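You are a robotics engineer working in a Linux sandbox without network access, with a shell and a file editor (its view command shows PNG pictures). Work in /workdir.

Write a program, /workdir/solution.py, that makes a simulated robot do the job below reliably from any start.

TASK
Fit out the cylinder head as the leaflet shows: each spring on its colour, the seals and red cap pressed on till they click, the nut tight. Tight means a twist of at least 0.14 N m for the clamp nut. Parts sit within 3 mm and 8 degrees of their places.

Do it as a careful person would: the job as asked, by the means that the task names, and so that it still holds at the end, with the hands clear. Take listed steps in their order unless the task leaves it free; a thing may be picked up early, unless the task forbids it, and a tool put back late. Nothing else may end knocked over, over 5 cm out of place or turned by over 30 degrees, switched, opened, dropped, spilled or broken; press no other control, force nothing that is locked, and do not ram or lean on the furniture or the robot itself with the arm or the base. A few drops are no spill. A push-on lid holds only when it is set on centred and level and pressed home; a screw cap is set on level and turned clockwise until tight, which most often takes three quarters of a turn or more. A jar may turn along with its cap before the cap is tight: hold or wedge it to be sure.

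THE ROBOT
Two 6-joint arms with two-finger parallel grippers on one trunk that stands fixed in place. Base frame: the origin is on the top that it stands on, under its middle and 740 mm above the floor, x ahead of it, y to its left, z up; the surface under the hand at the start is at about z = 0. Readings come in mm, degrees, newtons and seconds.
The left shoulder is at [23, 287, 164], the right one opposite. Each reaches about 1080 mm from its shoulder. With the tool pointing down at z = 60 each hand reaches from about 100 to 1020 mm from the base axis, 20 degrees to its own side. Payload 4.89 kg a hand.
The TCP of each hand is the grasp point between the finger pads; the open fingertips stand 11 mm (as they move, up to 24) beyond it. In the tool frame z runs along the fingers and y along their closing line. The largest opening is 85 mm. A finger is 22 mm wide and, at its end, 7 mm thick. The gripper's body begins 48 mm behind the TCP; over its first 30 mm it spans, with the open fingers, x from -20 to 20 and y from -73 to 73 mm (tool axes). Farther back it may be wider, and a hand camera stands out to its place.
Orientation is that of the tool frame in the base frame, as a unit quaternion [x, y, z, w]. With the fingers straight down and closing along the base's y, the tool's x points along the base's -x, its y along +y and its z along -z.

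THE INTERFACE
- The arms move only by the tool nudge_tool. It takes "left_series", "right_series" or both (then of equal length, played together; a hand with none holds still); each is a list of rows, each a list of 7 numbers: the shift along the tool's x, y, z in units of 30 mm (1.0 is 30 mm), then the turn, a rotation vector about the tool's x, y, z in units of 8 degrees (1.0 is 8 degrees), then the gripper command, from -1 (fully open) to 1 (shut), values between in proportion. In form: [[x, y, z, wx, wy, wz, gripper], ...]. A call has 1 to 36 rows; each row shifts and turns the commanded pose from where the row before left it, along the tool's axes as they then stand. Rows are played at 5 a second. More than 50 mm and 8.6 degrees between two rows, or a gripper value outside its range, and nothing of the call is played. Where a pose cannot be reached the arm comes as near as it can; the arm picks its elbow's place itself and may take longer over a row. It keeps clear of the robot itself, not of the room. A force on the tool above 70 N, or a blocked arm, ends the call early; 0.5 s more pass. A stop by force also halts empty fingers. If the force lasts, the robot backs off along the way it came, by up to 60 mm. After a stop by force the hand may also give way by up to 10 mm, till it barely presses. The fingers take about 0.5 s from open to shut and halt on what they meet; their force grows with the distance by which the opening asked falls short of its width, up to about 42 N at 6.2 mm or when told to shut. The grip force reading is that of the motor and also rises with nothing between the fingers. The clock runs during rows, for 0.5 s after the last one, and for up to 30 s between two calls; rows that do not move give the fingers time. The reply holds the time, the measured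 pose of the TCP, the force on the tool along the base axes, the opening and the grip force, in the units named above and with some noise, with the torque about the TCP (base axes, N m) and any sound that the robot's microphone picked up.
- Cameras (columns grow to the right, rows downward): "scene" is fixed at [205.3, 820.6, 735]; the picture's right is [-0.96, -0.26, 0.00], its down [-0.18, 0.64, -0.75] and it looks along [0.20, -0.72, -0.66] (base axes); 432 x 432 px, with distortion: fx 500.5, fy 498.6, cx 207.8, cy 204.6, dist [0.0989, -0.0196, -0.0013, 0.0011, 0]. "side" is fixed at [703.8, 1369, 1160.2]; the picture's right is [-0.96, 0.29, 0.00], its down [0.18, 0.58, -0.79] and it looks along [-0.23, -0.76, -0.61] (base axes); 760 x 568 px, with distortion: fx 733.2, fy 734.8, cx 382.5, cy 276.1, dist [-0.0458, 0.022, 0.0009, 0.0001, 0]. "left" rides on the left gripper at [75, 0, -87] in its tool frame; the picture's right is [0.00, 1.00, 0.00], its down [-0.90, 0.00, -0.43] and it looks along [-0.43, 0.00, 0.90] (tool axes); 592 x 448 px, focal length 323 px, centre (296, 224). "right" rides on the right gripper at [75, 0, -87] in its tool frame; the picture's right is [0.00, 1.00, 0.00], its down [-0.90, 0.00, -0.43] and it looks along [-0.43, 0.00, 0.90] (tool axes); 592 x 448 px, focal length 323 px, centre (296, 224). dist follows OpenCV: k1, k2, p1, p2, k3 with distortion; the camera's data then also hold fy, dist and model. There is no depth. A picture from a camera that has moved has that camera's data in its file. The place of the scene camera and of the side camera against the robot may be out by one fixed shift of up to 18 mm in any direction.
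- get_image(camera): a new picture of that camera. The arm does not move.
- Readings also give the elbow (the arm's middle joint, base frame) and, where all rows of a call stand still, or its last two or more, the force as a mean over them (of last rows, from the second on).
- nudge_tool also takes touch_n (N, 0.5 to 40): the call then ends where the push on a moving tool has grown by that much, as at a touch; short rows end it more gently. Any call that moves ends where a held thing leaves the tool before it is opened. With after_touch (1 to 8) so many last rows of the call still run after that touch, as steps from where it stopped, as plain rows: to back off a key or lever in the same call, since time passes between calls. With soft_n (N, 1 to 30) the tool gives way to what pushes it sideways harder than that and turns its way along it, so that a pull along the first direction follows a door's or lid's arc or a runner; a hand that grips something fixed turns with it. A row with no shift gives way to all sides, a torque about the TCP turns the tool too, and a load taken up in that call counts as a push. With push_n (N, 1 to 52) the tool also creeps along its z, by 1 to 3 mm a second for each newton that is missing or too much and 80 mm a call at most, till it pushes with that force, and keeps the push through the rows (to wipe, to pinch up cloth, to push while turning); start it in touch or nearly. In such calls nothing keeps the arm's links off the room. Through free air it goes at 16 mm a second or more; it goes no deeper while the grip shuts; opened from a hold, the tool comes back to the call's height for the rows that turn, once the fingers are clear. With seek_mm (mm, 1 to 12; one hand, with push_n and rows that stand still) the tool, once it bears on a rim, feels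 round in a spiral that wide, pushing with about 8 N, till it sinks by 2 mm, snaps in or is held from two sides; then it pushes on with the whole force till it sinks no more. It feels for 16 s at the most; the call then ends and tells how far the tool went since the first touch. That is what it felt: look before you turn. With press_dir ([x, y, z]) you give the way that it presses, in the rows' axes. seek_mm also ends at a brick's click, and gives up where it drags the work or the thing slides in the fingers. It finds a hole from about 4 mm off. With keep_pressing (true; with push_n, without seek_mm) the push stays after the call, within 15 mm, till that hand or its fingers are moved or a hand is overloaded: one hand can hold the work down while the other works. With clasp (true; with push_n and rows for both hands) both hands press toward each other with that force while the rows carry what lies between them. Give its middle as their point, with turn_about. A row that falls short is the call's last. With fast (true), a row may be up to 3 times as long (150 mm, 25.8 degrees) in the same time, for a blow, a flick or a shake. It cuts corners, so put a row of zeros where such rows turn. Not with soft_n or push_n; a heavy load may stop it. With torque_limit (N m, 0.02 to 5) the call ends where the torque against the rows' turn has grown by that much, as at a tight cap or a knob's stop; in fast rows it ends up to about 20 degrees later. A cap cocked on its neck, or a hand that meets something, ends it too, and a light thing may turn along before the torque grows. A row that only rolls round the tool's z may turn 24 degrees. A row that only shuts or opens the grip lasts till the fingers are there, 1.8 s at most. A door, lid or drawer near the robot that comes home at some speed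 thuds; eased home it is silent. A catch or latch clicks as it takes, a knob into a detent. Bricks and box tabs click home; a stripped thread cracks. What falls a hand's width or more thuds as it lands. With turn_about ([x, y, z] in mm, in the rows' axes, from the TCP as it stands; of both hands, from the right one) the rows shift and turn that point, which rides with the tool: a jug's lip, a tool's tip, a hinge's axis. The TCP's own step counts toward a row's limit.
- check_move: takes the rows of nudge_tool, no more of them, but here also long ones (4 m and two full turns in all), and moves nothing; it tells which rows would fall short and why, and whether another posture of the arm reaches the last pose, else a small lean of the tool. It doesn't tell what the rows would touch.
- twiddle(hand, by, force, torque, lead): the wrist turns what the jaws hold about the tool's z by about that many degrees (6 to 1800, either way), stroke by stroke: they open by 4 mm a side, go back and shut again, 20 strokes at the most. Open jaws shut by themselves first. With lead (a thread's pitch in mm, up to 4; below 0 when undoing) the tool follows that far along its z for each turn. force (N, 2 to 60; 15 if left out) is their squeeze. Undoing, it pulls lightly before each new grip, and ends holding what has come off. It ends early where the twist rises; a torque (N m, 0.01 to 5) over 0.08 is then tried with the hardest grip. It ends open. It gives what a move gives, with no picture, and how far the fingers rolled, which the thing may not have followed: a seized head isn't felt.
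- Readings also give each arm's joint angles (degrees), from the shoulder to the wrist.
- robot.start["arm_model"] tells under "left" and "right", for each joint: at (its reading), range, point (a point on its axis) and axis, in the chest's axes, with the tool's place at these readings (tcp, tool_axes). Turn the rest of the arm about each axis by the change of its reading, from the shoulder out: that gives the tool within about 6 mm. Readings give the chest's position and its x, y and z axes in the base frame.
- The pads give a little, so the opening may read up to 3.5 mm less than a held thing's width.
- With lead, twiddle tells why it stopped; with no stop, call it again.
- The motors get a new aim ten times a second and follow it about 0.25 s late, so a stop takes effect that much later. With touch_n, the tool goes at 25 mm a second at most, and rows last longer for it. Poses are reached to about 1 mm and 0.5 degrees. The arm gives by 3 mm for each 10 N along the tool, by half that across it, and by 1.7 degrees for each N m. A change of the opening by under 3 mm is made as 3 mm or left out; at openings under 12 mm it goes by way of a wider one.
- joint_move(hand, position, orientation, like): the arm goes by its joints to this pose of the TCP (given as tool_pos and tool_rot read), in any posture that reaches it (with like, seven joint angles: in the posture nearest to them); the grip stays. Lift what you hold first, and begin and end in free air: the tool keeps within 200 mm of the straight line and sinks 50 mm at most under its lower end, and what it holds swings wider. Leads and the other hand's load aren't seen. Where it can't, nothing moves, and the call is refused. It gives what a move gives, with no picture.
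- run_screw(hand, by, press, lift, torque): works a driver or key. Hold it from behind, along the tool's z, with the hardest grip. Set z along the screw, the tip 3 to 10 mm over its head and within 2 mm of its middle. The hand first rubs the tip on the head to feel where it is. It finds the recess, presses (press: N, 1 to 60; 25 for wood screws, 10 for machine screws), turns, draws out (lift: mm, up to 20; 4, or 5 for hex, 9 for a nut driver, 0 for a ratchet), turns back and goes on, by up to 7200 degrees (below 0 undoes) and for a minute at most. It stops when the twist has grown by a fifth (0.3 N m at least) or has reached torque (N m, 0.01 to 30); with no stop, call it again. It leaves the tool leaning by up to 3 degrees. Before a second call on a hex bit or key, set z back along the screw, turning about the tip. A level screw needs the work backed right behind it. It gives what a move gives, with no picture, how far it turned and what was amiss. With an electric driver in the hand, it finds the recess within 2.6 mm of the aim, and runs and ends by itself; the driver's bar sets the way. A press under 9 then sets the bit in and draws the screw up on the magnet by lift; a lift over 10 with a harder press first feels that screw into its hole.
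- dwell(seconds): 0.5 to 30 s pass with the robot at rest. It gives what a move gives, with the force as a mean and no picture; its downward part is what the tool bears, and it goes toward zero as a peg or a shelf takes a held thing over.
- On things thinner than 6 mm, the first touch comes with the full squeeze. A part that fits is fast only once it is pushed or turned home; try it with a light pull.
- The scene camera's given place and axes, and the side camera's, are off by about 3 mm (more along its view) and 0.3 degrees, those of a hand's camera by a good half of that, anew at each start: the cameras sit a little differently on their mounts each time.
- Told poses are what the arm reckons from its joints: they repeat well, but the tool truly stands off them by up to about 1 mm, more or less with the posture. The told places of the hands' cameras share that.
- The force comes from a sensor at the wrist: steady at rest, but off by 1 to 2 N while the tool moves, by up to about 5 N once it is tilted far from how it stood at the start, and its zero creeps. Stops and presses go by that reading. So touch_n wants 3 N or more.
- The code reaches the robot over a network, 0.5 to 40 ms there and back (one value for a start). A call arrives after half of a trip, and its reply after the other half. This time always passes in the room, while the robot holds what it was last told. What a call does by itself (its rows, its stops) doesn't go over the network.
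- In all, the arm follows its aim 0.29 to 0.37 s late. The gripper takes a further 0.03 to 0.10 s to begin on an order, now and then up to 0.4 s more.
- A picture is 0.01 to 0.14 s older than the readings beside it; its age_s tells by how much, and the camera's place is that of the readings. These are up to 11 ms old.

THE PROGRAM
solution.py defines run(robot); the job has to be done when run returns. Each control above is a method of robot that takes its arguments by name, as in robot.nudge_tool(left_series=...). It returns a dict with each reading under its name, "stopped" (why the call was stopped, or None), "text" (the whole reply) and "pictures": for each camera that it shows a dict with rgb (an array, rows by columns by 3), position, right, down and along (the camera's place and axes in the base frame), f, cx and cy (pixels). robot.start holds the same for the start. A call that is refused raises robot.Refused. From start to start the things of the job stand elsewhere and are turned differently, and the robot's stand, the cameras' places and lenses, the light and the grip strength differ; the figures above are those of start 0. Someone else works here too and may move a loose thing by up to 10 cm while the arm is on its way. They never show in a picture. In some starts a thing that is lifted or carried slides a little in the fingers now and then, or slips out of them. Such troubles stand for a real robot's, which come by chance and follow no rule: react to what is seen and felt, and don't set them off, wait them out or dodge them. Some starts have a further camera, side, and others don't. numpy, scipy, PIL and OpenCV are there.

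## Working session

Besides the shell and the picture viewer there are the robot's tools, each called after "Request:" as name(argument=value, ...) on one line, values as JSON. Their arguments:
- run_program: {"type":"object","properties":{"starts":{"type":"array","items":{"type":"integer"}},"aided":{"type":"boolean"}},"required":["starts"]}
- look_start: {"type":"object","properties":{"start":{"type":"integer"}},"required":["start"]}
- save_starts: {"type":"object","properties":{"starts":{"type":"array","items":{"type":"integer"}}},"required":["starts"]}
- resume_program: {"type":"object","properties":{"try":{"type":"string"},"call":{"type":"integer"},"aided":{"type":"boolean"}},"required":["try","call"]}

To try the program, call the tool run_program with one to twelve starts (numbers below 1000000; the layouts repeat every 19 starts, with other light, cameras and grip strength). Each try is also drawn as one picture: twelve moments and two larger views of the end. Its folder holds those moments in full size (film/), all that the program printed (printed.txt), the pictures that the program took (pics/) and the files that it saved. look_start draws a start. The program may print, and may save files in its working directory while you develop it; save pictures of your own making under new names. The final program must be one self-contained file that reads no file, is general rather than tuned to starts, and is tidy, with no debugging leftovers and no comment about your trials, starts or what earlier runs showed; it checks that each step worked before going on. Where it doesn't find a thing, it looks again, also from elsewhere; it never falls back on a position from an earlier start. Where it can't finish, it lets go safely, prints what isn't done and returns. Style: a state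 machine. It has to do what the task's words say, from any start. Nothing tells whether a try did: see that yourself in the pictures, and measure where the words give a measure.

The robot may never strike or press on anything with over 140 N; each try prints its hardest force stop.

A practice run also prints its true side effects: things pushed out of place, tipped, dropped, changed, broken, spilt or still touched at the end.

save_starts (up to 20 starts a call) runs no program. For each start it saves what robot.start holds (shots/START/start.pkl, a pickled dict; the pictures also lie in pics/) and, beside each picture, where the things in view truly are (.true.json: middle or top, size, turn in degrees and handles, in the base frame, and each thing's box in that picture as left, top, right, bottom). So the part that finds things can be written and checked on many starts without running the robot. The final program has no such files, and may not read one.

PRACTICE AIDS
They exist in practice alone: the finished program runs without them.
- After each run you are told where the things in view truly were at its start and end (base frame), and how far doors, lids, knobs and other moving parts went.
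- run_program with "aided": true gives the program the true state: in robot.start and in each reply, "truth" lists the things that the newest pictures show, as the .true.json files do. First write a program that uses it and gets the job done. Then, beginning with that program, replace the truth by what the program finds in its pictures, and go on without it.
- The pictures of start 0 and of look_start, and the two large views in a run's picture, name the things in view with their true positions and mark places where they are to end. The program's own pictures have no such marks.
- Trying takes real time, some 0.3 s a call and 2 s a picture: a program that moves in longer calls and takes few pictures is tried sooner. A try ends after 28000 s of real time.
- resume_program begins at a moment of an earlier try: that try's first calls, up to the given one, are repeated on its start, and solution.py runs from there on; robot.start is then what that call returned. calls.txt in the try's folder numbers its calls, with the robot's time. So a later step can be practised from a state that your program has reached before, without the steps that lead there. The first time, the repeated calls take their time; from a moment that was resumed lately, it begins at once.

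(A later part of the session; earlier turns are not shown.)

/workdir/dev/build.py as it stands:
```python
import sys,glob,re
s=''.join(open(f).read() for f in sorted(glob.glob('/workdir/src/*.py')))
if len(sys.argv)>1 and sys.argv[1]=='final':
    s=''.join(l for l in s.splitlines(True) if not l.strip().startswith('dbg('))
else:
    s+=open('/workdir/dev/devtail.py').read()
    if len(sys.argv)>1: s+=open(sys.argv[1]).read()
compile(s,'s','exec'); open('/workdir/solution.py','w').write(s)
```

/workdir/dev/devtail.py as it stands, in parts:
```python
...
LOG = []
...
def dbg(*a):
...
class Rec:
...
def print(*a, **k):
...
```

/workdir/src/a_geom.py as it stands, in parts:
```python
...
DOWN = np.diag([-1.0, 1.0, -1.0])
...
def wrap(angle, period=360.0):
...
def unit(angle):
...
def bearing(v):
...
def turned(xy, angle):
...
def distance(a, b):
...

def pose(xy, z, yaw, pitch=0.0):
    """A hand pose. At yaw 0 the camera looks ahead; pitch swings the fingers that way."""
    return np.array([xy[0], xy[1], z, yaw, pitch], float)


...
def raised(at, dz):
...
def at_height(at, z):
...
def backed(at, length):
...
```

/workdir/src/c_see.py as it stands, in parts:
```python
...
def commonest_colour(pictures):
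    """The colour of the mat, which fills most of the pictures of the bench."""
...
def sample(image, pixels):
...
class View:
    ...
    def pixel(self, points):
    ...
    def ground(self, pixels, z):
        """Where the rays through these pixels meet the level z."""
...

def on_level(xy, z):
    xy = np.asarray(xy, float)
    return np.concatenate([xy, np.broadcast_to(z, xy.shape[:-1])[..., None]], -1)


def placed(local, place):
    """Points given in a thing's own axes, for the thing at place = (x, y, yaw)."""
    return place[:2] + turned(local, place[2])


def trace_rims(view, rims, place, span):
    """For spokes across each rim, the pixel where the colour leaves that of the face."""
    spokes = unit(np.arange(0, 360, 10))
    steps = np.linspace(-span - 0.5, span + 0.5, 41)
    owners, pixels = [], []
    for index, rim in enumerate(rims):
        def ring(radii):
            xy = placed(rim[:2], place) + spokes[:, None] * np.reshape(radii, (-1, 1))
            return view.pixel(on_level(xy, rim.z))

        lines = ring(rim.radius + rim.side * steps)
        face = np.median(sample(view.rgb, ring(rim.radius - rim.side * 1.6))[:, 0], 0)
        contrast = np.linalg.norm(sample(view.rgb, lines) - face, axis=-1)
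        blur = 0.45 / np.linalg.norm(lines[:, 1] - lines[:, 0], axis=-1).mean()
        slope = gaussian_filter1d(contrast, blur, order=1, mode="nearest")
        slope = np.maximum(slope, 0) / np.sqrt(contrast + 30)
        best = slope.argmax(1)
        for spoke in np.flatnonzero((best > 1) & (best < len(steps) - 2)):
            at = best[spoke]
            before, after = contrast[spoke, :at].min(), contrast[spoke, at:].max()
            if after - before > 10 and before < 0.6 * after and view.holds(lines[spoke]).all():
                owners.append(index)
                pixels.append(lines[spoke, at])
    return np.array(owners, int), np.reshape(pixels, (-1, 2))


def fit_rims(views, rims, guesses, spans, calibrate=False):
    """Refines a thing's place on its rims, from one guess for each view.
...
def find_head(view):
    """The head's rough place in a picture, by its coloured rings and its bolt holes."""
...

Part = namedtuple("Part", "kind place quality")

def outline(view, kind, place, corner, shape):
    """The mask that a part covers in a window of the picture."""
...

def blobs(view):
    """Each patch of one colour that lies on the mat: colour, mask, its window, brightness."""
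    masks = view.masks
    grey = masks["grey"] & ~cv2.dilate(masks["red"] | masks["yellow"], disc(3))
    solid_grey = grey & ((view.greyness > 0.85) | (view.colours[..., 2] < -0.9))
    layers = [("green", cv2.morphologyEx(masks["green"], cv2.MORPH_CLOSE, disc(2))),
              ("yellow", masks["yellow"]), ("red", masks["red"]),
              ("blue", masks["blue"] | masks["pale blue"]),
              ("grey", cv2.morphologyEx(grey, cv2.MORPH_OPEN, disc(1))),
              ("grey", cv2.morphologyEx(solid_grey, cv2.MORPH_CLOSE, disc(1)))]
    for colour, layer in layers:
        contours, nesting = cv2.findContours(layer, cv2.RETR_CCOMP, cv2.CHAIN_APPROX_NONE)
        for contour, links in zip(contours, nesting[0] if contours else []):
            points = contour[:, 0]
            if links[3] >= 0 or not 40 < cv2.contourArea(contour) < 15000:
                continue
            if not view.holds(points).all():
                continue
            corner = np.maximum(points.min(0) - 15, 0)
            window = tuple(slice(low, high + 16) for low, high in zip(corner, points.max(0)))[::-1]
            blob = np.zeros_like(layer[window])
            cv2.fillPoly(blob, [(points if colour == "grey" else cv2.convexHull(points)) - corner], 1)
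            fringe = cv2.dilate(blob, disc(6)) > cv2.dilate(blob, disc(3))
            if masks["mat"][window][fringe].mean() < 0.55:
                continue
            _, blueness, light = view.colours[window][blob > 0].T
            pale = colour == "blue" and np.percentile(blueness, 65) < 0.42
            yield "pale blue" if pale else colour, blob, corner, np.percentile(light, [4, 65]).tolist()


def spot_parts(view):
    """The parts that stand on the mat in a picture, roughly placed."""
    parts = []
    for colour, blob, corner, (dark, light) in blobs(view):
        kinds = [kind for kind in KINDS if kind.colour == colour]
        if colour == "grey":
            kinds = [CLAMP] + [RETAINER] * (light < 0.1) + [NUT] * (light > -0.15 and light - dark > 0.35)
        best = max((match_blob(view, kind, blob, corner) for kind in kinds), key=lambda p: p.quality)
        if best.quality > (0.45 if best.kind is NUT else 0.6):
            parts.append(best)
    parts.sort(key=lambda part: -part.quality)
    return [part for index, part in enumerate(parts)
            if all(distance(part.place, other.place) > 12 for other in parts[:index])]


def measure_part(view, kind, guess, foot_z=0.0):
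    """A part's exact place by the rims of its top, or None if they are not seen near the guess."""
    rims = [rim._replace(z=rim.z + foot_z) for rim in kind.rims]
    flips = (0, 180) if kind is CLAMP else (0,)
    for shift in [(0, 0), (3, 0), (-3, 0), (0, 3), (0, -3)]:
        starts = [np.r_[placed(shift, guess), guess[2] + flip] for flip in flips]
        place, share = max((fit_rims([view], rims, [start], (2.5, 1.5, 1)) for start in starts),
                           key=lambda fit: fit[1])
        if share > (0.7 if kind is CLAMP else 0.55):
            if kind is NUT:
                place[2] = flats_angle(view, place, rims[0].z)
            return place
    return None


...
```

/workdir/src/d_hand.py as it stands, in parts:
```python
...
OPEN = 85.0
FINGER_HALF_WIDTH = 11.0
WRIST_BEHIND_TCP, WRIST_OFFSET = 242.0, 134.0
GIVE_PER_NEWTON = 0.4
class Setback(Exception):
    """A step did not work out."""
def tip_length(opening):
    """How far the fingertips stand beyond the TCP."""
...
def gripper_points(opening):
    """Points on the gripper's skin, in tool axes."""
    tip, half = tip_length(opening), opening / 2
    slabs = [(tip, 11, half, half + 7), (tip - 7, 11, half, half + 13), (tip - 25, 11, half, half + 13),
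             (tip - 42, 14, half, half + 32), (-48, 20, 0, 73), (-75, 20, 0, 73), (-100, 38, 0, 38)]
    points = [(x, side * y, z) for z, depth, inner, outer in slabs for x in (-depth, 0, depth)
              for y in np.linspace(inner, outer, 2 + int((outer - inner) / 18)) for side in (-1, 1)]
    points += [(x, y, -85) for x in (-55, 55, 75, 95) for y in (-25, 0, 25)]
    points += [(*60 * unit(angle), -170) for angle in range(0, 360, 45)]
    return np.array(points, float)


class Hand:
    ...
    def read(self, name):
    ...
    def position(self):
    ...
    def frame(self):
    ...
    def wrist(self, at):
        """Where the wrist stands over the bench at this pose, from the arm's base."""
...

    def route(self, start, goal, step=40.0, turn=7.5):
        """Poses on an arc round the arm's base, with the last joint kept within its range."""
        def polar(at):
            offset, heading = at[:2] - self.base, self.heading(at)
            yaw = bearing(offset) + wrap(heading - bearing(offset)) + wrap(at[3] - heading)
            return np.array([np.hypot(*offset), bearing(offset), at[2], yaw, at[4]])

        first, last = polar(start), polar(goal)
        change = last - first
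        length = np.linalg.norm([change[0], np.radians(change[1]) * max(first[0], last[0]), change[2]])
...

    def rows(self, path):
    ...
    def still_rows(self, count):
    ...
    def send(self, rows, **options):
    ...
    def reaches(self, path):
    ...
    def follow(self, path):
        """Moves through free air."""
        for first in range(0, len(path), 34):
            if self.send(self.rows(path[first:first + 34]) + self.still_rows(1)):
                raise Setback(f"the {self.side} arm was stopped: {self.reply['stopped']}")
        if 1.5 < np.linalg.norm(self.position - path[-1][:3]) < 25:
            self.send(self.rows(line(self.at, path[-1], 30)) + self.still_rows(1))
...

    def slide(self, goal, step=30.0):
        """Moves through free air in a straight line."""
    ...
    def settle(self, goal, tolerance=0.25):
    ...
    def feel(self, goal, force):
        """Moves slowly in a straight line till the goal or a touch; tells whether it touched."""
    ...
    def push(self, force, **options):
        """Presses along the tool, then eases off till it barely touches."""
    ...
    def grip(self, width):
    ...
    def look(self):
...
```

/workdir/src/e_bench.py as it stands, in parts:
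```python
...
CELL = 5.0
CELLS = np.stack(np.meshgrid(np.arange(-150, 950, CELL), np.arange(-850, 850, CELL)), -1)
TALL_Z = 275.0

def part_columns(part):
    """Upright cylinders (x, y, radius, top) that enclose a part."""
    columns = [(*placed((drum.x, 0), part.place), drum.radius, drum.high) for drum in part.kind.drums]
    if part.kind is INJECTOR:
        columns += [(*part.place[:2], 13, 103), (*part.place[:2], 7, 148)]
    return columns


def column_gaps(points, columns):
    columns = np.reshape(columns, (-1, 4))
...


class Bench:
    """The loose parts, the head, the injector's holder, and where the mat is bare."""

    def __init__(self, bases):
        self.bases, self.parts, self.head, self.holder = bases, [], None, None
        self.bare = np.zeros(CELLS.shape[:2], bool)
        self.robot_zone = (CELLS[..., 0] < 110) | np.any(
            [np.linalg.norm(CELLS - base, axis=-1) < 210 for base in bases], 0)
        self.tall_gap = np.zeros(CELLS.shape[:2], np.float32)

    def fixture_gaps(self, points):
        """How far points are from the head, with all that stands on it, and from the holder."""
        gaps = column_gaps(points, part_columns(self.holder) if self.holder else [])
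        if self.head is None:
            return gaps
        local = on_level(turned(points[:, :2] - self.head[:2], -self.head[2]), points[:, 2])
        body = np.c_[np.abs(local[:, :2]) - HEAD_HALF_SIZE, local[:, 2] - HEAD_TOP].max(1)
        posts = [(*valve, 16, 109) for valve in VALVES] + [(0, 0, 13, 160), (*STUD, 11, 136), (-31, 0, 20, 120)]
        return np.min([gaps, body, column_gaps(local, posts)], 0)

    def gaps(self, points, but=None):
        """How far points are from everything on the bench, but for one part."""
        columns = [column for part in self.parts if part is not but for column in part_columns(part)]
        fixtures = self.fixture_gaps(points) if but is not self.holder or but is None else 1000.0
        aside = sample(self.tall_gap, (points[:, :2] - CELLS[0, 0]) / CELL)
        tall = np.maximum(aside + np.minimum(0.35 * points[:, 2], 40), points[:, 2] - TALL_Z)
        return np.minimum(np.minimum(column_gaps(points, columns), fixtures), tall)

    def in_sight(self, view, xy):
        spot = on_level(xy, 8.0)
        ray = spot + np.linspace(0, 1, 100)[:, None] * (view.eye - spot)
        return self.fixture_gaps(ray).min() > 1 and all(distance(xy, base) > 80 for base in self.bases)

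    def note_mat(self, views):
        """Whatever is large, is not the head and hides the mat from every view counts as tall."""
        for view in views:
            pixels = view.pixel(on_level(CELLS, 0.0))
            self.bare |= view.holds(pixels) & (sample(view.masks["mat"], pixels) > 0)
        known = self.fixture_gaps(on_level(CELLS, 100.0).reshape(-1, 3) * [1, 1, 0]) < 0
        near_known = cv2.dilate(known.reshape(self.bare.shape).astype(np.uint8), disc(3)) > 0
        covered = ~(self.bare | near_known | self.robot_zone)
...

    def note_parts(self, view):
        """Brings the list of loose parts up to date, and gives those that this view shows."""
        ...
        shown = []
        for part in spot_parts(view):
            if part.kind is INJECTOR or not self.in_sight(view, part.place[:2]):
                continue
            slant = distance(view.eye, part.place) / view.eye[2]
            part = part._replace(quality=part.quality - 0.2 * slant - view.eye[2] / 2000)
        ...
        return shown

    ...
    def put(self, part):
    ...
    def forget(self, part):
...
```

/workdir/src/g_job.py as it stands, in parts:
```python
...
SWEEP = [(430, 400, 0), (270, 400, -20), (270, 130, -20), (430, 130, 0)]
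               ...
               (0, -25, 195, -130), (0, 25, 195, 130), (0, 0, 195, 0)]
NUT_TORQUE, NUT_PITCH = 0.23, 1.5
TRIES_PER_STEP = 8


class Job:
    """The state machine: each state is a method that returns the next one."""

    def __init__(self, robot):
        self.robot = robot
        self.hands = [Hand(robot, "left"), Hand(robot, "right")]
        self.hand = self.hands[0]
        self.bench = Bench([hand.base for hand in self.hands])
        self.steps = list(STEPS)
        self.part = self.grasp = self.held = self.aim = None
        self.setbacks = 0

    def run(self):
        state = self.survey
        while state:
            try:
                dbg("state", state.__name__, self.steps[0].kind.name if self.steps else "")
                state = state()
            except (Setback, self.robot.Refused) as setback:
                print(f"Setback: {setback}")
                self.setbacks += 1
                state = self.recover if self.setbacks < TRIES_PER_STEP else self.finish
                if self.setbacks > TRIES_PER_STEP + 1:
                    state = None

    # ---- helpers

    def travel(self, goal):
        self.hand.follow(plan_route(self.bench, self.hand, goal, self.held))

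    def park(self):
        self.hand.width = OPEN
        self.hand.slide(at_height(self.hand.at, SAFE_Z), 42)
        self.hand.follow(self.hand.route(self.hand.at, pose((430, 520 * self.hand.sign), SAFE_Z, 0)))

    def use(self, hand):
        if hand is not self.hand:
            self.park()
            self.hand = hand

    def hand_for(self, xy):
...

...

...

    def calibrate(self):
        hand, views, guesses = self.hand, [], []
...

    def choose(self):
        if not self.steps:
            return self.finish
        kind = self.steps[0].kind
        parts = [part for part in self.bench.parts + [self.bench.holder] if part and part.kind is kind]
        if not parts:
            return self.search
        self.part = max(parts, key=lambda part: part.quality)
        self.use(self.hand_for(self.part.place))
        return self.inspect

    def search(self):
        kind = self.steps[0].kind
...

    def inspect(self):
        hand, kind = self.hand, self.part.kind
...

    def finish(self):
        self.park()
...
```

```bash
cd /workdir && cp -r src dev/src_v1 && cat > src/b_model.py <<'EOF'

# ---------------------------------------------------------------- the parts

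# A circular edge of a flat face; side is 1 where the face lies inside it, -1 for a hole.
Rim = namedtuple("Rim", "x y z radius side")
# A round piece of a part, standing at x along the part from height low to height high.
Drum = namedtuple("Drum", "x radius low high")
# The fingers close on a part at the height pinch_z, where it has this width.
Kind = namedtuple("Kind", "name colour height width pinch_z drums top_rims foot_rims")

SPRING = (44, 31, 27, [Drum(0, 15.6, 0, 44)], [Rim(0, 0, 44, 15.7, 1), Rim(0, 0, 44, 11.5, -1)], [])
BLUE_SPRING = Kind("blue spring", "blue", *SPRING)
YELLOW_SPRING = Kind("yellow spring", "yellow", *SPRING)
SEAL = Kind("seal", "green", 15, 17, 7.5, [Drum(0, 8.3, 0, 9), Drum(0, 7.1, 9, 15)],
            [Rim(0, 0, 15, 4.6, -1)], [Rim(0, 0, 15, 6.3, -1)])
RETAINER = Kind("retainer", "grey", 11, 31.5, 8, [Drum(0, 15.8, 6, 11), Drum(0, 11, 0, 6)],
                [Rim(0, 0, 11, 16.1, 1), Rim(0, 0, 11, 5.9, -1)], [Rim(0, 0, 5, 16.1, 1), Rim(0, 0, 11, 5.9, -1)])
INJECTOR = Kind("injector", "grey", 144, 14, 113,
                [Drum(0, 7, 0, 67), Drum(0, 13, 67, 100), Drum(0, 7, 100, 144)], [Rim(0, 0, 144, 5.5, 1)], [])
CLAMP = Kind("clamp", "grey", 10, 17.5, 7.5,
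             [Drum(31, 13, 0, 10), Drum(-31, 11.3, 0, 10)] + [Drum(x, 8.5, 0, 10) for x in range(-18, 19, 6)],
             [Rim(31, 0, 10, 8.25, -1), Rim(-31, 0, 10, 6.25, -1)], [])
NUT = Kind("nut", "grey", 13, 17, 8.5, [Drum(0, 10.5, 0, 3), Drum(0, 9.2, 3, 13)],
           [Rim(0, 0, 13, 5.1, -1)], [Rim(0, 0, 13, 5.1, -1), Rim(0, 0, 13, 10.5, 1)])
CAP = Kind("cap", "red", 17, 18, 9, [Drum(0, 9, 0, 17)], [Rim(0, 0, 17, 8.7, 1)], [Rim(0, 0, 17, 6, -1)])
HOLDER = Kind("holder", "pale blue", 48, 48, 0, [Drum(0, 24, 0, 20), Drum(0, 16, 20, 48)], [], [])
KINDS = [SEAL, BLUE_SPRING, YELLOW_SPRING, RETAINER, CLAMP, NUT, CAP, HOLDER]
HOLDER_FLOOR_Z = 4

UPRIGHT, LYING, INVERTED = 0, 90, 180


def drum_circles(kind):
    """For each drum of a part, points on its two end circles, in the part's own axes."""
    circle = unit(np.arange(0, 360, 20))
    return np.array([np.vstack([on_level((drum.x, 0) + drum.radius * circle, z) for z in drum[2:]])
                     for drum in kind.drums])


class Part(namedtuple("Part", "kind place tilt level quality", defaults=(UPRIGHT, 0.0, 1.0))):
    """A part at rest on the given level: place holds the x, y of its middle and its yaw."""

    @cached_property
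    def axes(self):
        return Rotation.from_euler("ZY", [self.place[2], self.tilt], degrees=True).as_matrix()

    @cached_property
    def foot(self):
        lowest = (drum_circles(self.kind) @ self.axes[2]).min()
        return np.r_[self.place[:2] - self.axes[:2, 2] * self.kind.height / 2, self.level - lowest]

    def points(self, own):
        return self.foot + np.asarray(own, float) @ self.axes.T


# The cylinder head, in its own axes: the stud lies behind the injector bore, the blue rings left.
DECK_Z = 60.5
BLUE_VALVES = [(32, 35), (-32, 35)]
YELLOW_VALVES = [(32, -35), (-32, -35)]
VALVES = BLUE_VALVES + YELLOW_VALVES
BOLT_HOLES = [Rim(x, y, 68.7, 7.1, -1) for x in (-68, 68) for y in (-68, 68)]
HEAD_RIMS = BOLT_HOLES + [Rim(x, y, DECK_Z, 20.7, 1) for x, y in VALVES]
HEAD_HALF_SIZE, HEAD_TOP = np.array([83, 89]), 70
STUD = (-62, 0)
INJECTOR_SEAT_Z = 10

# The heights of a part's foot where it meets its guide, where it comes to rest by itself, and where
# it is home; straddle is the opening at which the fingertips bear on its top.
Step = namedtuple("Step", "kind spot entry_z rest_z home_z straddle")
STEPS = ([Step(SEAL, valve, 106, 70.3, 69, None) for valve in VALVES]
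         + [Step(BLUE_SPRING, valve, 106, 60, 60, 21) for valve in BLUE_VALVES]
         + [Step(YELLOW_SPRING, valve, 106, 60, 60, 21) for valve in YELLOW_VALVES]
         + [Step(RETAINER, valve, 106, 98, 98, 16) for valve in VALVES]
         + [Step(INJECTOR, (0, 0), 81, INJECTOR_SEAT_Z, INJECTOR_SEAT_Z, 0),
            Step(CLAMP, (-31, 0), 154, 110, 110, 0),
            Step(NUT, STUD, 136, 129, 120, 13),
            Step(CAP, (0, 0), 154, 143.3, 142, 0)])
EOF
python - <<'EOF'
p='/workdir/src/a_geom.py'; s=open(p).read()
s=s.replace('''def pose(xy''','''def on_level(xy, z):
    xy = np.asarray(xy, float)
    return np.concatenate([xy, np.broadcast_to(z, xy.shape[:-1])[..., None]], -1)


def placed(local, place):
    """Points given in a thing's own axes, for the thing at place = (x, y, yaw)."""
    return place[:2] + turned(local, place[2])


def pose(xy''')
open(p,'w').write(s)

p='/workdir/src/c_see.py'; s=open(p).read()
s=s[:s.index('def on_level')]+s[s.index('def trace_rims'):]
a=s.index('Part = namedtuple'); b=s.index('def blobs(')
s=s[:a]+'''def outline(view, part, corner, shape):
    """The mask that a part covers in a window of the picture."""
    mask = np.zeros(shape, np.uint8)
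    for pixels in view.pixel(part.points(drum_circles(part.kind))):
        hull = cv2.convexHull(np.round((pixels - corner) * 16).astype(np.int32))
        cv2.fillConvexPoly(mask, hull, 1, shift=4)
    return mask


def match_blob(view, kind, tilt, blob, corner):
    """Places a part so that it covers the blob; its quality tells how well it does."""
    def spread_of(mask):
        return view.ground(np.argwhere(mask)[:, ::-1] + corner, (kind.width if tilt == LYING else kind.height) / 2)

    spread = spread_of(blob)
    part = Part(kind, np.r_[spread.mean(0), bearing(np.linalg.eigh(np.cov(spread.T))[1][:, 1])], tilt)
    mask = outline(view, part, corner, blob.shape)
    if mask.any():
        part = part._replace(place=part.place + np.r_[spread.mean(0) - spread_of(mask).mean(0), 0])
        mask = outline(view, part, corner, blob.shape)
    return part._replace(quality=(mask & blob).sum() / (mask | blob).sum())


'''+s[b:]
s=s.replace("match_blob(view, kind, blob, corner) for","match_blob(view, kind, UPRIGHT, blob, corner) for").replace("for rim in kind.rims]","for rim in kind.top_rims]")
open(p,'w').write(s)

p='/workdir/src/d_hand.py'; s=open(p).read()
s=s.replace("WRIST_BEHIND_TCP, WRIST_OFFSET = 242.0, 134.0","WRIST_BEHIND_TCP, WRIST_LINK, WRIST_OFFSET, WRIST_RADIUS = 242.0, 100.0, 134.0, 62.0")
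s=s.replace('''    points += [(x, y, -85) for x in (-55, 55, 75, 95) for y in (-25, 0, 25)]
    points += [(*60 * unit(angle), -170) for angle in range(0, 360, 45)]
''','''    points += [(x, y, z) for x, z in ((-55, -85), (55, -85), (75, -85), (95, -75)) for y in (-25, 0, 25)]
    points += [(*45 * unit(angle), -170) for angle in range(0, 360, 45)]
''')
s=s.replace('''    def route(self''','''    def wrist_joints(self, at):
        """The middles of the three wrist joints at this pose."""
        tool, across = axes(at)[:, 2], np.r_[unit(self.heading(at) + 90), 0]
        outer, link = at[:3] - WRIST_BEHIND_TCP * tool, np.cross(across, tool)
        middle = outer + WRIST_LINK * link / max(np.linalg.norm(link), 0.01)
        return np.array([outer, middle, middle + self.sign * WRIST_OFFSET * across])

    def route(self''')
s=s.replace('''            if self.send(self.rows(path[first:first + 34]) + self.still_rows(1)):
                raise Setback(f"the {self.side} arm was stopped: {self.reply['stopped']}")
''','''            if self.send(self.rows(path[first:first + 34]) + self.still_rows(1)):
                raise Setback(self.reply["stopped"].split(";")[0])
''')
open(p,'w').write(s)

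p='/workdir/src/e_bench.py'; s=open(p).read()
a=s.index('def part_columns'); b=s.index('def column_gaps')
s=s[:a]+'''def part_columns(part):
    """Upright cylinders (x, y, radius, top) that enclose a part."""
    lying = part.tilt == LYING
    return [(x, y, drum.radius, z + lying * drum.radius) for drum in part.kind.drums
            for own_z in np.linspace(drum.low, drum.high, 2 + lying * (drum.high - drum.low) // 8)
            for x, y, z in part.points([(drum.x, 0, own_z)])]


'''+s[b:]
a=s.index('class Bench'); b=s.index('    def in_sight')
s=s[:a]+'''class Bench:
    """The loose parts, the head, the injector's holder, and where the mat is bare."""

    def __init__(self, bases):
        self.bases, self.parts, self.head = bases, [], None
        self.holder, self.holder_full = None, True
        self.bare = np.zeros(CELLS.shape[:2], bool)
        self.robot_zone = (CELLS[..., 0] < 110) | np.any(
            [np.linalg.norm(CELLS - base, axis=-1) < 210 for base in bases], 0)
        self.tall_gap = np.zeros(CELLS.shape[:2], np.float32)

    def in_holder(self):
        full = self.holder and self.holder_full
        return [Part(INJECTOR, self.holder.place, level=HOLDER_FLOOR_Z)] if full else []

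    def head_gaps(self, points):
        """How far points are from the head, with all that may stand on it."""
        local = on_level(turned(points[:, :2] - self.head[:2], -self.head[2]), points[:, 2])
        body = np.c_[np.abs(local[:, :2]) - HEAD_HALF_SIZE, local[:, 2] - HEAD_TOP].max(1)
        posts = [(*valve, 16, 109) for valve in VALVES] + [(0, 0, 13, 160), (*STUD, 11, 136), (-31, 0, 20, 120)]
        return np.minimum(body, column_gaps(local, posts))

    def fixture_gaps(self, points):
        """How far points are from the head and from the holder."""
        fixtures = [self.holder] + self.in_holder() if self.holder else []
        return np.minimum(self.head_gaps(points), column_gaps(points, sum(map(part_columns, fixtures), [])))

    def obstacles(self, but=None):
        """Gives a function that tells how far points are from everything on the bench, but for one part."""
        things = self.parts + [self.holder] * bool(self.holder) + self.in_holder()
        columns = np.reshape([column for thing in things for column in part_columns(thing)
                              if not (but and thing.kind is but.kind and distance(thing.place, but.place) < 15)],
                             (-1, 4))

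        def gaps(points):
            aside = sample(self.tall_gap, (points[:, :2] - CELLS[0, 0]) / CELL)
            tall = np.maximum(aside + np.minimum(0.35 * points[:, 2], 40), points[:, 2] - TALL_Z)
            return np.min([column_gaps(points, columns), self.head_gaps(points), tall], 0)

        return gaps

'''+s[b:]
s=s.replace('''            if part.kind is INJECTOR or not self.in_sight(view, part.place[:2]):
                continue
''','''            if part.kind is HOLDER:
                if not self.holder or distance(self.holder.place, part.place) > 15:
                    self.holder = part
                continue
            if not self.in_sight(view, part.place[:2]):
                continue
''')
s=s.replace("self.fixture_gaps(on_level(CELLS, 100.0).reshape(-1, 3) * [1, 1, 0]) < 0","self.fixture_gaps(on_level(CELLS, 0.0).reshape(-1, 3)) < 0")
open(p,'w').write(s)
EOF
cat > src/f_plan.py <<'EOF'

# ---------------------------------------------------------------- planning

SAFE_Z = 340.0
LOOK_BACK = 150.0
WRIST_ROOM = 236.0
PINCH_DEPTH, TIP_FLOOR = 5.0, 1.3

# swing: the change of pitch before the part is set down again; None if it can go straight to the head.
Grasp = namedtuple("Grasp", "at width opening swing")


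class Held(namedtuple("Held", "kind foot axes")):
    """A part in the fingers: its foot and its axes, both in the tool's axes."""

    @cached_property
    def points(self):
        return self.foot + drum_circles(self.kind)[:, ::3].reshape(-1, 3) @ self.axes.T

    @property
    def yaw(self):
        """The part's yaw, counted from that of an upright hand."""
        return bearing(DOWN @ self.axes[:, 0])

    def pose_for(self, xy, z, yaw, pitch=0.0):
        """The hand's pose that brings the part's foot to this point."""
        at = pose(xy, z, yaw, pitch)
        return at - np.r_[axes(at) @ self.foot, 0, 0]

    def set_down(self, at):
        """The part as it will rest when it is let go at this pose."""
        own = axes(at) @ self.axes
        middle = at[:2] + (axes(at) @ self.foot + own[:, 2] * self.kind.height / 2)[:2]
        if abs(own[2, 2]) < 0.5 and self.kind is not RETAINER:
            return Part(self.kind, np.r_[middle, bearing(own[:, 2])], LYING)
        return Part(self.kind, np.r_[middle, bearing(own[:, 1]) - 90], UPRIGHT if own[2, 2] > 0 else INVERTED)


def pinch_pose(point, level, width, yaw, pitch):
    """The pose that has this point between the pads, as far from their edges as the bench allows."""
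    cos, sin = np.abs(unit(pitch))
    room = point[2] - level - TIP_FLOOR
    depth = min(PINCH_DEPTH, room / (cos + sin))
    aside = max(0.0, FINGER_HALF_WIDTH - (room - depth * cos) / sin) if pitch else 0.0
    at = pose(point, point[2], yaw, pitch)
    return at + np.r_[axes(at) @ (-np.sign(pitch) * aside, 0, depth - tip_length(width)), 0, 0]


def grasp_ways(part):
    """The ways to take hold of a part, each with a cost: best to fit it, else to right it, else to move it."""
    kind = part.kind

    def ways(cost, turns, pitch, swing, x=0, width=kind.width):
        point = part.points((x, 0, kind.pinch_z))
        point[2] = max(point[2], part.level + PINCH_DEPTH)
        for turn in turns:
            at = pinch_pose(point, part.level, width, part.place[2] + turn, pitch)
            askew = abs(wrap(turn, 180)) if kind is CLAMP and not x else 0
            for play, crowding in ((14, 0), (7, 3)):
                yield Grasp(at, width, width + play + 0.6 * askew, swing), cost + crowding + 0.3 * askew

    any_turn, lengthwise = range(0, 360, 15), (0, 180)
    if part.tilt == UPRIGHT:
        square = {CLAMP.name: lengthwise, NUT.name: range(0, 360, 60)}.get(kind.name, any_turn)
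        yield from ways(0, square, 0, None)
        if kind is INJECTOR:
            return
    elif part.tilt == LYING:
        ahead, back = (28, -62) if kind is INJECTOR else (25, -55)
        yield from ways(0, [0], back, ahead - back)
        yield from ways(2, [180], ahead, back - ahead)
    else:
        ahead, back = (33, -67) if kind is RETAINER else (25, -55)
        yield from ways(0, any_turn, back, ahead - back)
        yield from ways(0, any_turn, ahead, back - ahead)
    for pitch in (0, -15, -25, -35, -45, -55):
        cost = 25 - 0.15 * pitch
        if kind is CLAMP:
            near_lengthwise = [turn + askew for turn in lengthwise for askew in (-30, -15, 0, 15, 30)]
            yield from ways(cost, near_lengthwise, pitch, 0)
            for eye in kind.drums[:2]:
                yield from ways(cost + 4, near_lengthwise, pitch, 0, eye.x, 2 * eye.radius)
        elif part.tilt == LYING:
            yield from ways(cost, lengthwise, pitch, 0)
        else:
            yield from ways(cost, any_turn, pitch, 0)


def path_gap(gaps, hand, path, opening, held=None):
    """The least room that the gripper, what it holds and the wrist have along a path."""
    gripper = gripper_points(opening)
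    skin = np.vstack([gripper, held.points]) if held else gripper
    points = np.array([at[:3] + skin @ axes(at).T for at in path])
    over_bench = points[:, :len(gripper)][:, gripper[:, 2] < -40, 2].min()
    joints = np.vstack([hand.wrist_joints(at) for at in path])
    wrist_gap = min(gaps(joints).min(), joints[:, 2].min()) - WRIST_RADIUS
    return min(gaps(points.reshape(-1, 3)).min(), over_bench, wrist_gap)


def best_reachable(gaps, hand, options, held=None):
    """Of (cost, pose, opening, label), the label of the cheapest one with room that the arm can reach."""
    ranked = []
    for cost, at, opening, label in options:
        twist = abs(wrap(at[3] - hand.heading(at)))
        if twist < 160 and np.hypot(*hand.wrist(at)) > WRIST_ROOM:
            way_in = [backed(at, length) for length in (0, 15, 35, 70, 110, LOOK_BACK)]
            gap = path_gap(gaps, hand, way_in, opening, held)
            if gap > 0:
                ranked.append((cost + 0.02 * twist - min(gap, 15) - 3 * min(gap, 4), at, label))
    ranked.sort(key=lambda entry: entry[0])
    for _, at, label in ranked[:80]:
        ready = backed(at, LOOK_BACK)
        way_there = hand.route(at_height(hand.at, SAFE_Z), at_height(ready, SAFE_Z), 150, 30)
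        if hand.reaches(way_there + [ready, backed(at, 40), at, raised(at, 12)]):
            return label
    return None


def plan_grasp(bench, hand, part):
    options = [(cost, grasp.at, grasp.opening, grasp) for grasp, cost in grasp_ways(part)]
    return best_reachable(bench.obstacles(but=part), hand, options)


def plan_set_down(bench, hand, held, pitch):
    """A pose at this pitch in which the held part just touches an open piece of the mat."""
    gaps = bench.obstacles()
    spots = CELLS[::6, ::6][bench.bare[::6, ::6]]
    reach = np.linalg.norm(spots - hand.base, axis=1)
    spots = spots[(reach > 300) & (reach < 600) & (spots[:, 0] > 150) & (hand.sign * spots[:, 1] > -60)]
    costs = 0.02 * np.linalg.norm(spots - hand.position[:2], axis=1) - 0.2 * np.minimum(gaps(on_level(spots, 0.0)), 95)
    opening = hand.read("opening") + 14
    lowest = (np.vstack([gripper_points(hand.read("opening")), held.points]) @ axes(pose((0, 0), 0, 0, pitch))[2]).min()
    options = []
    for index, turn in itertools.product(np.argsort(costs)[:30], range(-180, 180, 30)):
        at = at_height(held.pose_for(spots[index], 0, hand.at[3] + turn, pitch), -lowest)
        options.append((costs[index] + 0.02 * abs(turn), at, opening, at))
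    return best_reachable(gaps, hand, options, held)


def plan_route(bench, hand, goal, held):
    """The lowest way to a pose that keeps well clear of all things."""
    start, gaps, opening = hand.at, bench.obstacles(), max(hand.width, hand.read("opening"))
    wanted = min(15, path_gap(gaps, hand, [start, goal], opening, held) - 1)
    for level in (0, 150, 215, 275, SAFE_Z):
        stops = [start, goal]
        if level:
            stops[1:1] = [at_height(at, max(at[2], level)) for at in stops]
        path = [at for leg in zip(stops, stops[1:]) for at in hand.route(*leg, step=25 if held else 42)]
        if path_gap(gaps, hand, path, opening, held) > wanted:
            break
    return path
EOF
python - <<'EOF'
p='/workdir/src/g_job.py'; s=open(p).read()
a=s.index('class Job')
s=s[:a].replace("NUT_TORQUE, NUT_PITCH = 0.23, 1.5","NUT_TORQUE, NUT_PITCH = 0.23, 1.5\nPRESS_FORCES = (20, 30, 40, 50)")+'''class Job:
    """The state machine: each state is a method that returns the next one."""

    def __init__(self, robot):
        self.robot = robot
        self.hands = [Hand(robot, "left"), Hand(robot, "right")]
        self.hand = self.hands[0]
        self.bench = Bench([hand.base for hand in self.hands])
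        self.steps = list(STEPS)
        self.part = self.grasp = self.held = self.aim = None
        self.surveyed = self.on_head = False
        self.setbacks = 0

    def run(self):
        state = self.survey
        while state:
            try:
                dbg("state", state.__name__, self.steps[0].kind.name if self.steps else "")
                state = state()
            except (Setback, self.robot.Refused) as setback:
                print(f"Setback: {setback}")
                self.setbacks += 1
                state = self.recover if self.setbacks < TRIES_PER_STEP else self.finish
                if self.setbacks > TRIES_PER_STEP + 1:
                    state = None

    # ---- helpers

    def travel(self, goal):
        self.hand.follow(plan_route(self.bench, self.hand, goal, self.held))

    def park(self):
        self.hand.width = OPEN
        self.hand.slide(at_height(self.hand.at, SAFE_Z), 42)
        self.hand.follow(self.hand.route(self.hand.at, pose((430, 520 * self.hand.sign), SAFE_Z, 0)))

    def use(self, hand):
        if hand is not self.hand:
            self.park()
            self.hand = hand

    def hand_for(self, xy):
        return min(self.hands, key=lambda hand: distance(hand.base, xy))

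    def look_from(self, at):
        self.travel(at)
        return self.hand.look()

    def held_foot(self):
        return self.hand.position + self.hand.frame @ self.held.foot

    def working_yaw(self):
        """The hand's yaw at the head: square to it, so that the fingers pass between the valves."""
        head = self.bench.head
        heading = self.hand.heading(pose(head, 0, 0))
        return heading + wrap(head[2] - heading, 180)

    def over_aim(self, tip_z, opening):
        """The upright pose over the place being worked on, with the fingertips at this height."""
        return pose(self.aim, tip_z + tip_length(opening), self.working_yaw())

    def take_aim(self, view):
        """Measures the head anew, and with it the place where the step's part goes."""
        step = self.steps[0]
        head, share = fit_rims([view], HEAD_RIMS, [self.bench.head], (3, 1.5, 1))
        dbg("head", head, share)
        if share < 0.2:
            raise Setback("the head is not where it was")
        self.bench.head, self.aim = head, placed(step.spot, head)
        if step.kind in (CLAMP, CAP):
            top = measure_part(view, INJECTOR, head, INJECTOR_SEAT_Z)
            dbg("injector top", None if top is None else top - head)
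            if top is not None:
                self.aim += (top - head)[:2] * (0.5 if step.kind is CLAMP else 1)

    def check_hold(self, view):
        kind, foot = self.held.kind, self.held_foot()
        rims = [rim._replace(z=rim.z + foot[2]) for rim in kind.top_rims]
        place = np.r_[foot[:2], self.hand.at[3] + self.held.yaw]
        seen, share = fit_rims([view], rims, [place], (2, 1, 0.7))
        dbg("in hand", turned(seen[:2] - place[:2], -self.hand.at[3]), wrap(seen[2] - place[2]), share, self.hand.read("opening"))

    def step_done(self):
        self.steps.pop(0)
        self.setbacks, self.on_head = 0, False
        return self.choose

    # ---- states

    def survey(self):
        for hand in self.hands:
            hand.slide(at_height(hand.at, SAFE_Z))
        for self.hand in self.hands:
            self.park()
        views = []
        for hand in self.hands[::-1]:
            self.use(hand)
            for x, y, pitch in SWEEP:
                hand.follow(hand.route(hand.at, pose((x, y * hand.sign), SAFE_Z, 0, pitch)))
                views.append(hand.look())
            hand.camera.mat = commonest_colour([view.rgb for view in views[-len(SWEEP):]])
        self.bench.head = max((find_head(view) for view in views), key=lambda find: find[0])[1]
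        for hand in self.hands:
            self.use(hand)
            views += self.calibrate()
        holders = [part for view in views for part in spot_parts(view) if part.kind is HOLDER]
        self.bench.holder = max(holders, key=lambda part: part.quality, default=None)
        self.bench.note_mat(views)
        for view in views:
            self.bench.note_parts(view)
        dbg("parts", len(self.bench.parts))
        self.surveyed = True
        return self.choose

'''+s[s.index('    def calibrate('):s.index('    def choose(')]+'''    def choose(self):
        if not self.steps:
            return self.finish
        parts = [part for part in self.bench.parts + self.bench.in_holder() if part.kind is self.steps[0].kind]
        if not parts:
            return self.search
        self.part = max(parts, key=lambda part: part.quality)
        self.use(self.hand_for(self.part.place))
        return self.inspect

'''+s[s.index('    def search('):s.index('    def inspect(')]+'''    def measure(self, view):
        kind = self.part.kind
        shown = [part for part in self.bench.note_parts(view)
                 if part.kind is kind and distance(part.place, self.part.place) < 15]
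        place = measure_part(view, kind, (shown + [self.part])[0].place, self.part.level)
        if place is None:
            return None
        if kind not in (CLAMP, NUT):
            place[2] = self.part.place[2]
        return Part(kind, place, level=self.part.level)

    def inspect(self):
        hand, kind = self.hand, self.part.kind
        looked_from = None
        for _ in range(4):
            self.grasp = plan_grasp(self.bench, hand, self.part)
            dbg("plan", self.part.place, self.part.tilt, self.grasp)
            if self.grasp is None:
                raise Setback(f"the {kind.name} is out of reach")
            ready = backed(self.grasp.at, 75 if self.part.level else LOOK_BACK)
            if looked_from is not None and distance(ready, looked_from) < 8:
                return self.pick
            hand.width, looked_from = OPEN, ready
            part = self.measure(self.look_from(ready))
            if part is None:
                self.bench.forget(self.part)
                raise Setback(f"the {kind.name} is not where it was")
            self.part = part
            if part.level:
                self.bench.holder = Part(HOLDER, part.place)
            else:
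                self.bench.put(part)
        raise Setback(f"the {kind.name} does not stay put")

    def pick(self):
        hand, part, (at, width, opening, swing) = self.hand, self.part, self.grasp
        hand.width = opening
        self.travel(backed(at, 75 if part.level else LOOK_BACK))
        hand.slide(backed(at, 45))
        hand.settle(backed(at, 45), 0.5)
        if not hand.feel(at, 6):
            hand.settle(at, 0.3)
        elif np.linalg.norm(hand.position - at[:3]) > 2.5:
            raise Setback(f"the fingers met something on the way to the {part.kind.name}")
        hand.grip(0)
        dbg("gripped", hand.position - at[:3], hand.read("opening"), hand.read("grip_force"), hand.read("wrist_force"))
        self.bench.forget(part)
        if not -3.5 < hand.read("opening") - width < 5:
            raise Setback(f"the fingers did not close on the {part.kind.name}")
        if part.kind is CLAMP and width == CLAMP.width:
            part = part._replace(place=part.place - (0, 0, wrap(part.place[2] - at[3], 180)))
        foot = (part.foot - hand.position) @ hand.frame
        self.held = Held(part.kind, foot * [1, swing is not None, 1], hand.frame.T @ part.axes)
        if swing is None:
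            self.check_hold(hand.look())
        self.bench.holder_full &= part.kind is not INJECTOR
        hand.slide(backed(at, 65), 12)
        return self.carry if swing is None else self.put_down

    def put_down(self):
        hand, held = self.hand, self.held
        at = plan_set_down(self.bench, hand, held, self.grasp.at[4] + (self.grasp.swing or 0))
        dbg("set down at", at)
        if at is None:
            raise Setback("there is no room to put a part down")
        self.travel(raised(backed(at, 35), 15))
        hand.slide(raised(at, 10))
        hand.feel(raised(at, -6), 4)
        dbg("put down", hand.at - at)
        self.part = held.set_down(hand.at)
        hand.grip(float(hand.read("opening")) + 14)
        self.held = None
        self.bench.put(self.part)
        hand.slide(backed(at, 40), 10)
        hand.slide(backed(at, LOOK_BACK))
        return self.choose

    def carry(self):
        step, held = self.steps[0], self.held
        on_injector = step.kind in (CLAMP, CAP)
        yaw = self.bench.head[2] - held.yaw if step.kind is CLAMP else self.working_yaw()
        over = self.bench.head[:2] + 45 * unit(yaw) if on_injector else placed(step.spot, self.bench.head)
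        view = self.look_from(held.pose_for(over, 190 if on_injector else 165, yaw))
        self.take_aim(view)
        self.check_hold(view)
        return self.insert

    def insert(self):
        step, hand, held = self.steps[0], self.hand, self.held
        yaw = self.bench.head[2] - held.yaw if step.kind is CLAMP else self.working_yaw()
        hand.clicked, self.on_head = False, True
        hand.slide(held.pose_for(self.aim, self.held_foot()[2], yaw))
        hand.slide(held.pose_for(self.aim, step.entry_z + 12, yaw))
        hand.settle(held.pose_for(self.aim, step.entry_z + 12, yaw))
        hand.feel(held.pose_for(self.aim, step.rest_z - 7, yaw), 6)
        dbg("felt", self.held_foot() - (*self.aim, step.rest_z), hand.read("wrist_force"))
        if self.held_foot()[2] > step.rest_z + 3:
            hand.push(10, seek_mm=4)
            dbg("sought", self.held_foot() - (*self.aim, step.rest_z), hand.read("wrist_force"))
        if self.held_foot()[2] > min(step.rest_z + 8, step.entry_z - 1.5):
            self.on_head = False
            raise Setback(f"the {step.kind.name} does not go on")
        hand.grip(step.kind.width + 10)
        self.held = None
        hand.slide(raised(hand.at, 15), 8)
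        return self.fasten

    def fasten(self):
        return {SEAL.name: self.press_seal, NUT.name: self.tighten}.get(self.steps[0].kind.name, self.check_seat)

    def press_seal(self):
        """Takes the seal by its neck and presses on its shoulder till it clicks."""
        step, hand = self.steps[0], self.hand
        for neck_z in (11, 12.5, 10):
            if hand.clicked:
                break
            at = self.over_aim(step.rest_z + neck_z, SEAL.width)
            hand.slide(raised(at, 8))
            hand.feel(at, 6)
            hand.settle(at, 0.4)
            hand.grip(0)
            dbg("neck", hand.position - at[:3], hand.read("opening"), hand.read("wrist_force"))
            if hand.read("opening") < 12.5:
                self.on_head = False
                raise Setback("no seal is on the valve")
            self.press_home()
            hand.grip(SEAL.width + 10)
        hand.slide(self.over_aim(step.entry_z + 25, SEAL.width))
        if not hand.clicked:
            raise Setback("the seal does not click")
        return self.step_done()

    def press_home(self):
        for force in PRESS_FORCES:
            if not self.hand.clicked:
                self.hand.push(force)

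    def tighten(self):
        step, hand = self.steps[0], self.hand
        for turns in range(0, 20, 2):
            foot_z = max(step.rest_z - turns * NUT_PITCH, step.home_z + 1)
            hand.slide(self.over_aim(foot_z + 5, NUT.width))
            hand.reply = self.robot.twiddle(hand=hand.side, by=720, force=20, torque=NUT_TORQUE, lead=NUT_PITCH)
            dbg("twiddled", hand.at, hand.reply["stopped"], hand.reply.get("fingers rolled"), hand.reply.get("heard"), hand.read("opening"))
            hand.width = NUT.width + 10
            if "torque asked for" in str(hand.reply["stopped"]):
                hand.slide(raised(hand.at, 25), 8)
                return self.check_seat
        raise Setback("the nut does not come tight")

    def check_seat(self):
        """Feels with the fingertips whether the part's top is as high as it should be."""
        step, hand = self.steps[0], self.hand
        top_z = step.home_z + step.kind.height
        home = self.over_aim(top_z, step.straddle)
        hand.slide(at_height(hand.at, max(hand.position[2], home[2] + 18)))
        hand.slide(raised(home, 18))
        hand.grip(step.straddle)
        hand.settle(raised(home, 18), 0.4)
        hand.feel(raised(home, -8), 6)
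        proud = hand.position[2] - home[2]
        dbg("top", True, hand.position - home[:3], hand.read("opening"))
        if step.kind is CAP and proud > -2.5:
            self.press_home()
            dbg("top pressed", hand.clicked, hand.position - home[:3], hand.read("wrist_force"))
            proud = hand.position[2] - home[2]
        hand.slide(raised(home, 25))
        if proud < -2.5:
            self.on_head = False
            raise Setback(f"no {step.kind.name} is in its place")
        if proud > 2.2 or step.kind is CAP and not hand.clicked:
            raise Setback(f"the {step.kind.name} is not home")
        return self.step_done()

    def recover(self):
        hand = self.hand
        if self.held and hand.read("opening") > self.held.kind.width - 4:
            self.on_head = False
            hand.slide(backed(hand.at, 60))
            return self.put_down
        self.held = None
        hand.grip(max(float(hand.read("opening")) + 8, 27))
        hand.slide(backed(hand.at, np.clip(220 - hand.position[2], 0, LOOK_BACK)))
        if not self.surveyed:
            return self.survey
        if self.on_head:
            return self.fasten
        hand.width = OPEN
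        self.bench.note_parts(self.look_from(at_height(hand.at, SAFE_Z)))
        return self.choose

'''+s[s.index('    def finish('):]
open(p,'w').write(s)
EOF
cat > dev/turn.py <<'EOF'

# dev: turn one part of each kind over and over, taking pictures of every rest
NAME={'stem seal':'seal','inlet spring':'blue spring','exhaust spring':'yellow spring','valve retainer':'retainer','pencil injector':'injector','injector clamp':'clamp','clamp nut':'nut','injector cap':'cap'}
def true_part(self, guess):
    T=[t for t in self.robot.truth if NAME.get(t['name'])==guess.kind.name and t['centre'][2]<40]
    t=min(T,key=lambda t:distance(t['centre'],guess.place))
    tilt=90*round(t['tilt']/90)
    dbg("TRUE",guess.kind.name,"expected",guess.tilt,guess.place,"is",t['tilt'],t['centre'],t['yaw'])
    return Part(guess.kind,np.r_[t['centre'][:2],guess.place[2]],tilt)
_ways=grasp_ways
def grasp_ways(part):
    if part.tilt==UPRIGHT:
        ahead,back=(33,-67) if part.kind is RETAINER else (25,-55)
        for turn in range(0,360,15):
            for p,sw in((back,ahead-back),(ahead,back-ahead)):
                yield Grasp(pinch_pose(part.points((0,0,part.kind.pinch_z)),0,part.kind.width,turn,p),part.kind.width,part.kind.width+14,sw),0
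    elif part.tilt==LYING and FLIP[0]:
        for g,c in _ways(part._replace(place=part.place+(0,0,180))): yield g,c
    else:
        yield from _ways(part)
FLIP=[False]
def turntest(self):
    self.survey()
    for kind in (SEAL,RETAINER,NUT,CAP,BLUE_SPRING):
        try:
            c=[p for p in self.bench.parts if p.kind is kind]
            self.part=max(c,key=lambda p:min(min(distance(p.place,b) for b in self.bench.bases),400))
            self.use(self.hand_for(self.part.place))
            FLIP[0]=kind is not BLUE_SPRING
            for k in range(4 if kind in(SEAL,NUT,CAP) else 2):
                self.hand.width=OPEN
                for yaw,z in((40,340),(0,177),(110,177),(-100,110)):
                    h=self.hand.heading(pose(self.part.place,0,0))
                    try: self.look_from(pose(self.part.place[:2]+(25 if z==110 else 0)*unit(h+yaw),z,h+yaw))
                    except Setback: continue
                    if z==340 or yaw==0: self.part=true_part(self,self.part)
                    LOG[-1]['tag']=(kind.name,self.part.place,self.part.tilt)
                if self.part.tilt==INVERTED: FLIP[0]=False
                self.bench.put(self.part)
                self.grasp=plan_grasp(self.bench,self.hand,self.part); dbg("plan",self.grasp)
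                self.pick(); self.put_down()
            self.hand.width=OPEN; self.look_from(pose(self.part.place,200,self.hand.heading(pose(self.part.place,0,0)))); true_part(self,self.part)
        except Exception as e:
            dbg("ODD",traceback.format_exc()[-300:].replace("\n"," "))
            try: self.held=None; self.recover()
            except Exception as e: dbg("ODD2",e)
def run(robot):
    try: turntest(Job(Rec(robot)))
    finally: pickle.dump(LOG, open("log.pkl", "wb"))
EOF
python dev/build.py dev/turn.py
```

```text
(no output)
```

Request:
run_program(starts=[3,7], aided=true)

```text
start 3: the program ran to its end; ended at 706 s after 402 calls; force stops 0; side effects: none; picture: runs/022_start3/film.png
truly, at the start (base frame, mm): inlet spring middle [423.0, 134.0, 22.0], turned 144.0 degrees; valve retainer middle [558.0, -94.0, 6.0], turned 141.0 degrees; inlet spring middle [178.0, 1.0, 22.0], turned 134.0 degrees; valve retainer middle [417.0, 389.0, 6.0], turned -69.0 degrees; exhaust spring middle [532.0, 284.0, 22.0], turned 168.0 degrees; valve retainer middle [236.0, 362.0, 6.0], turned -87.0 degrees; exhaust spring middle [192.0, 193.0, 22.0], turned -177.0 degrees; valve retainer middle [490.0, 187.0, 6.0], turned 22.0 degrees; pencil injector middle [450.0, -190.0, 76.0], turned -90.0 degrees; injector clamp middle [234.0, -372.0, 5.0], turned 51.0 degrees; stem seal middle [237.0, -110.0, 8.0], turned -96.0 degrees; stem seal middle [279.0, -143.0, 8.0], turned 97.0 degrees; stem seal middle [548.0, 29.0, 8.0], turned -2.0 degrees; stem seal middle [482.0, -58.0, 8.0], turned -163.0 degrees; clamp nut middle [402.0, -270.0, 7.0], turned -4.0 degrees; injector cap middle [501.0, -102.0, 9.0], turned -1.0 degrees
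truly, at the end (base frame, mm):

start 7: the program ran to its end; ended at 712 s after 425 calls; force stops 0; side effects: none; picture: runs/022_start7/film.png
truly, at the start (base frame, mm): inlet spring middle [244.0, 302.0, 22.0], turned 40.0 degrees; valve retainer middle [264.0, -144.0, 6.0], turned -27.0 degrees; inlet spring middle [346.0, 371.0, 22.0], turned 118.0 degrees; valve retainer middle [347.0, 437.0, 6.0], turned -48.0 degrees; exhaust spring middle [373.0, 145.0, 22.0], turned -111.0 degrees; valve retainer middle [371.0, 288.0, 6.0], turned 100.0 degrees; exhaust spring middle [301.0, 197.0, 22.0], turned -146.0 degrees; valve retainer middle [499.0, 230.0, 6.0], turned -141.0 degrees; pencil injector middle [450.0, -190.0, 76.0], turned -90.0 degrees; injector clamp middle [573.0, -130.0, 5.0], turned -165.0 degrees; stem seal middle [277.0, -245.0, 8.0], turned 76.0 degrees; stem seal middle [155.0, -370.0, 8.0], turned -57.0 degrees; stem seal middle [487.0, -369.0, 8.0], turned -113.0 degrees; stem seal middle [357.0, -199.0, 8.0], turned -55.0 degrees; clamp nut middle [337.0, -270.0, 7.0], turned -3.0 degrees; injector cap middle [400.0, -132.0, 9.0], turned 36.0 degrees
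truly, at the end (base frame, mm): inlet spring middle [244.0, 302.0, 22.0], turned 40.0 degrees; valve retainer middle [264.0, -144.0, 6.0], turned -27.0 degrees; inlet spring middle [479.0, 349.0, 22.0], turned 160.0 degrees; valve retainer middle [347.0, 437.0, 6.0], turned -48.0 degrees; exhaust spring middle [373.0, 145.0, 22.0], turned -111.0 degrees; valve retainer middle [371.0, 288.0, 6.0], turned 100.0 degrees; exhaust spring middle [301.0, 197.0, 22.0], turned -146.0 degrees; valve retainer middle [476.0, 499.0, 6.0], turned -46.0 degrees; pencil injector middle [450.0, -190.0, 76.0], turned -90.0 degrees; injector clamp middle [573.0, -130.0, 5.0], turned -165.0 degrees; stem seal middle [277.0, -245.0, 8.0], turned 76.0 degrees; stem seal middle [155.0, -370.0, 8.0], turned -57.0 degrees; stem seal middle [521.0, -325.0, 8.0], turned -117.0 degrees; stem seal middle [357.0, -199.0, 8.0], turned -55.0 degrees; clamp nut middle [383.0, -397.0, 10.0], turned 74.0 degrees; injector cap middle [639.0, -311.0, 9.0], turned 89.0 degrees
```

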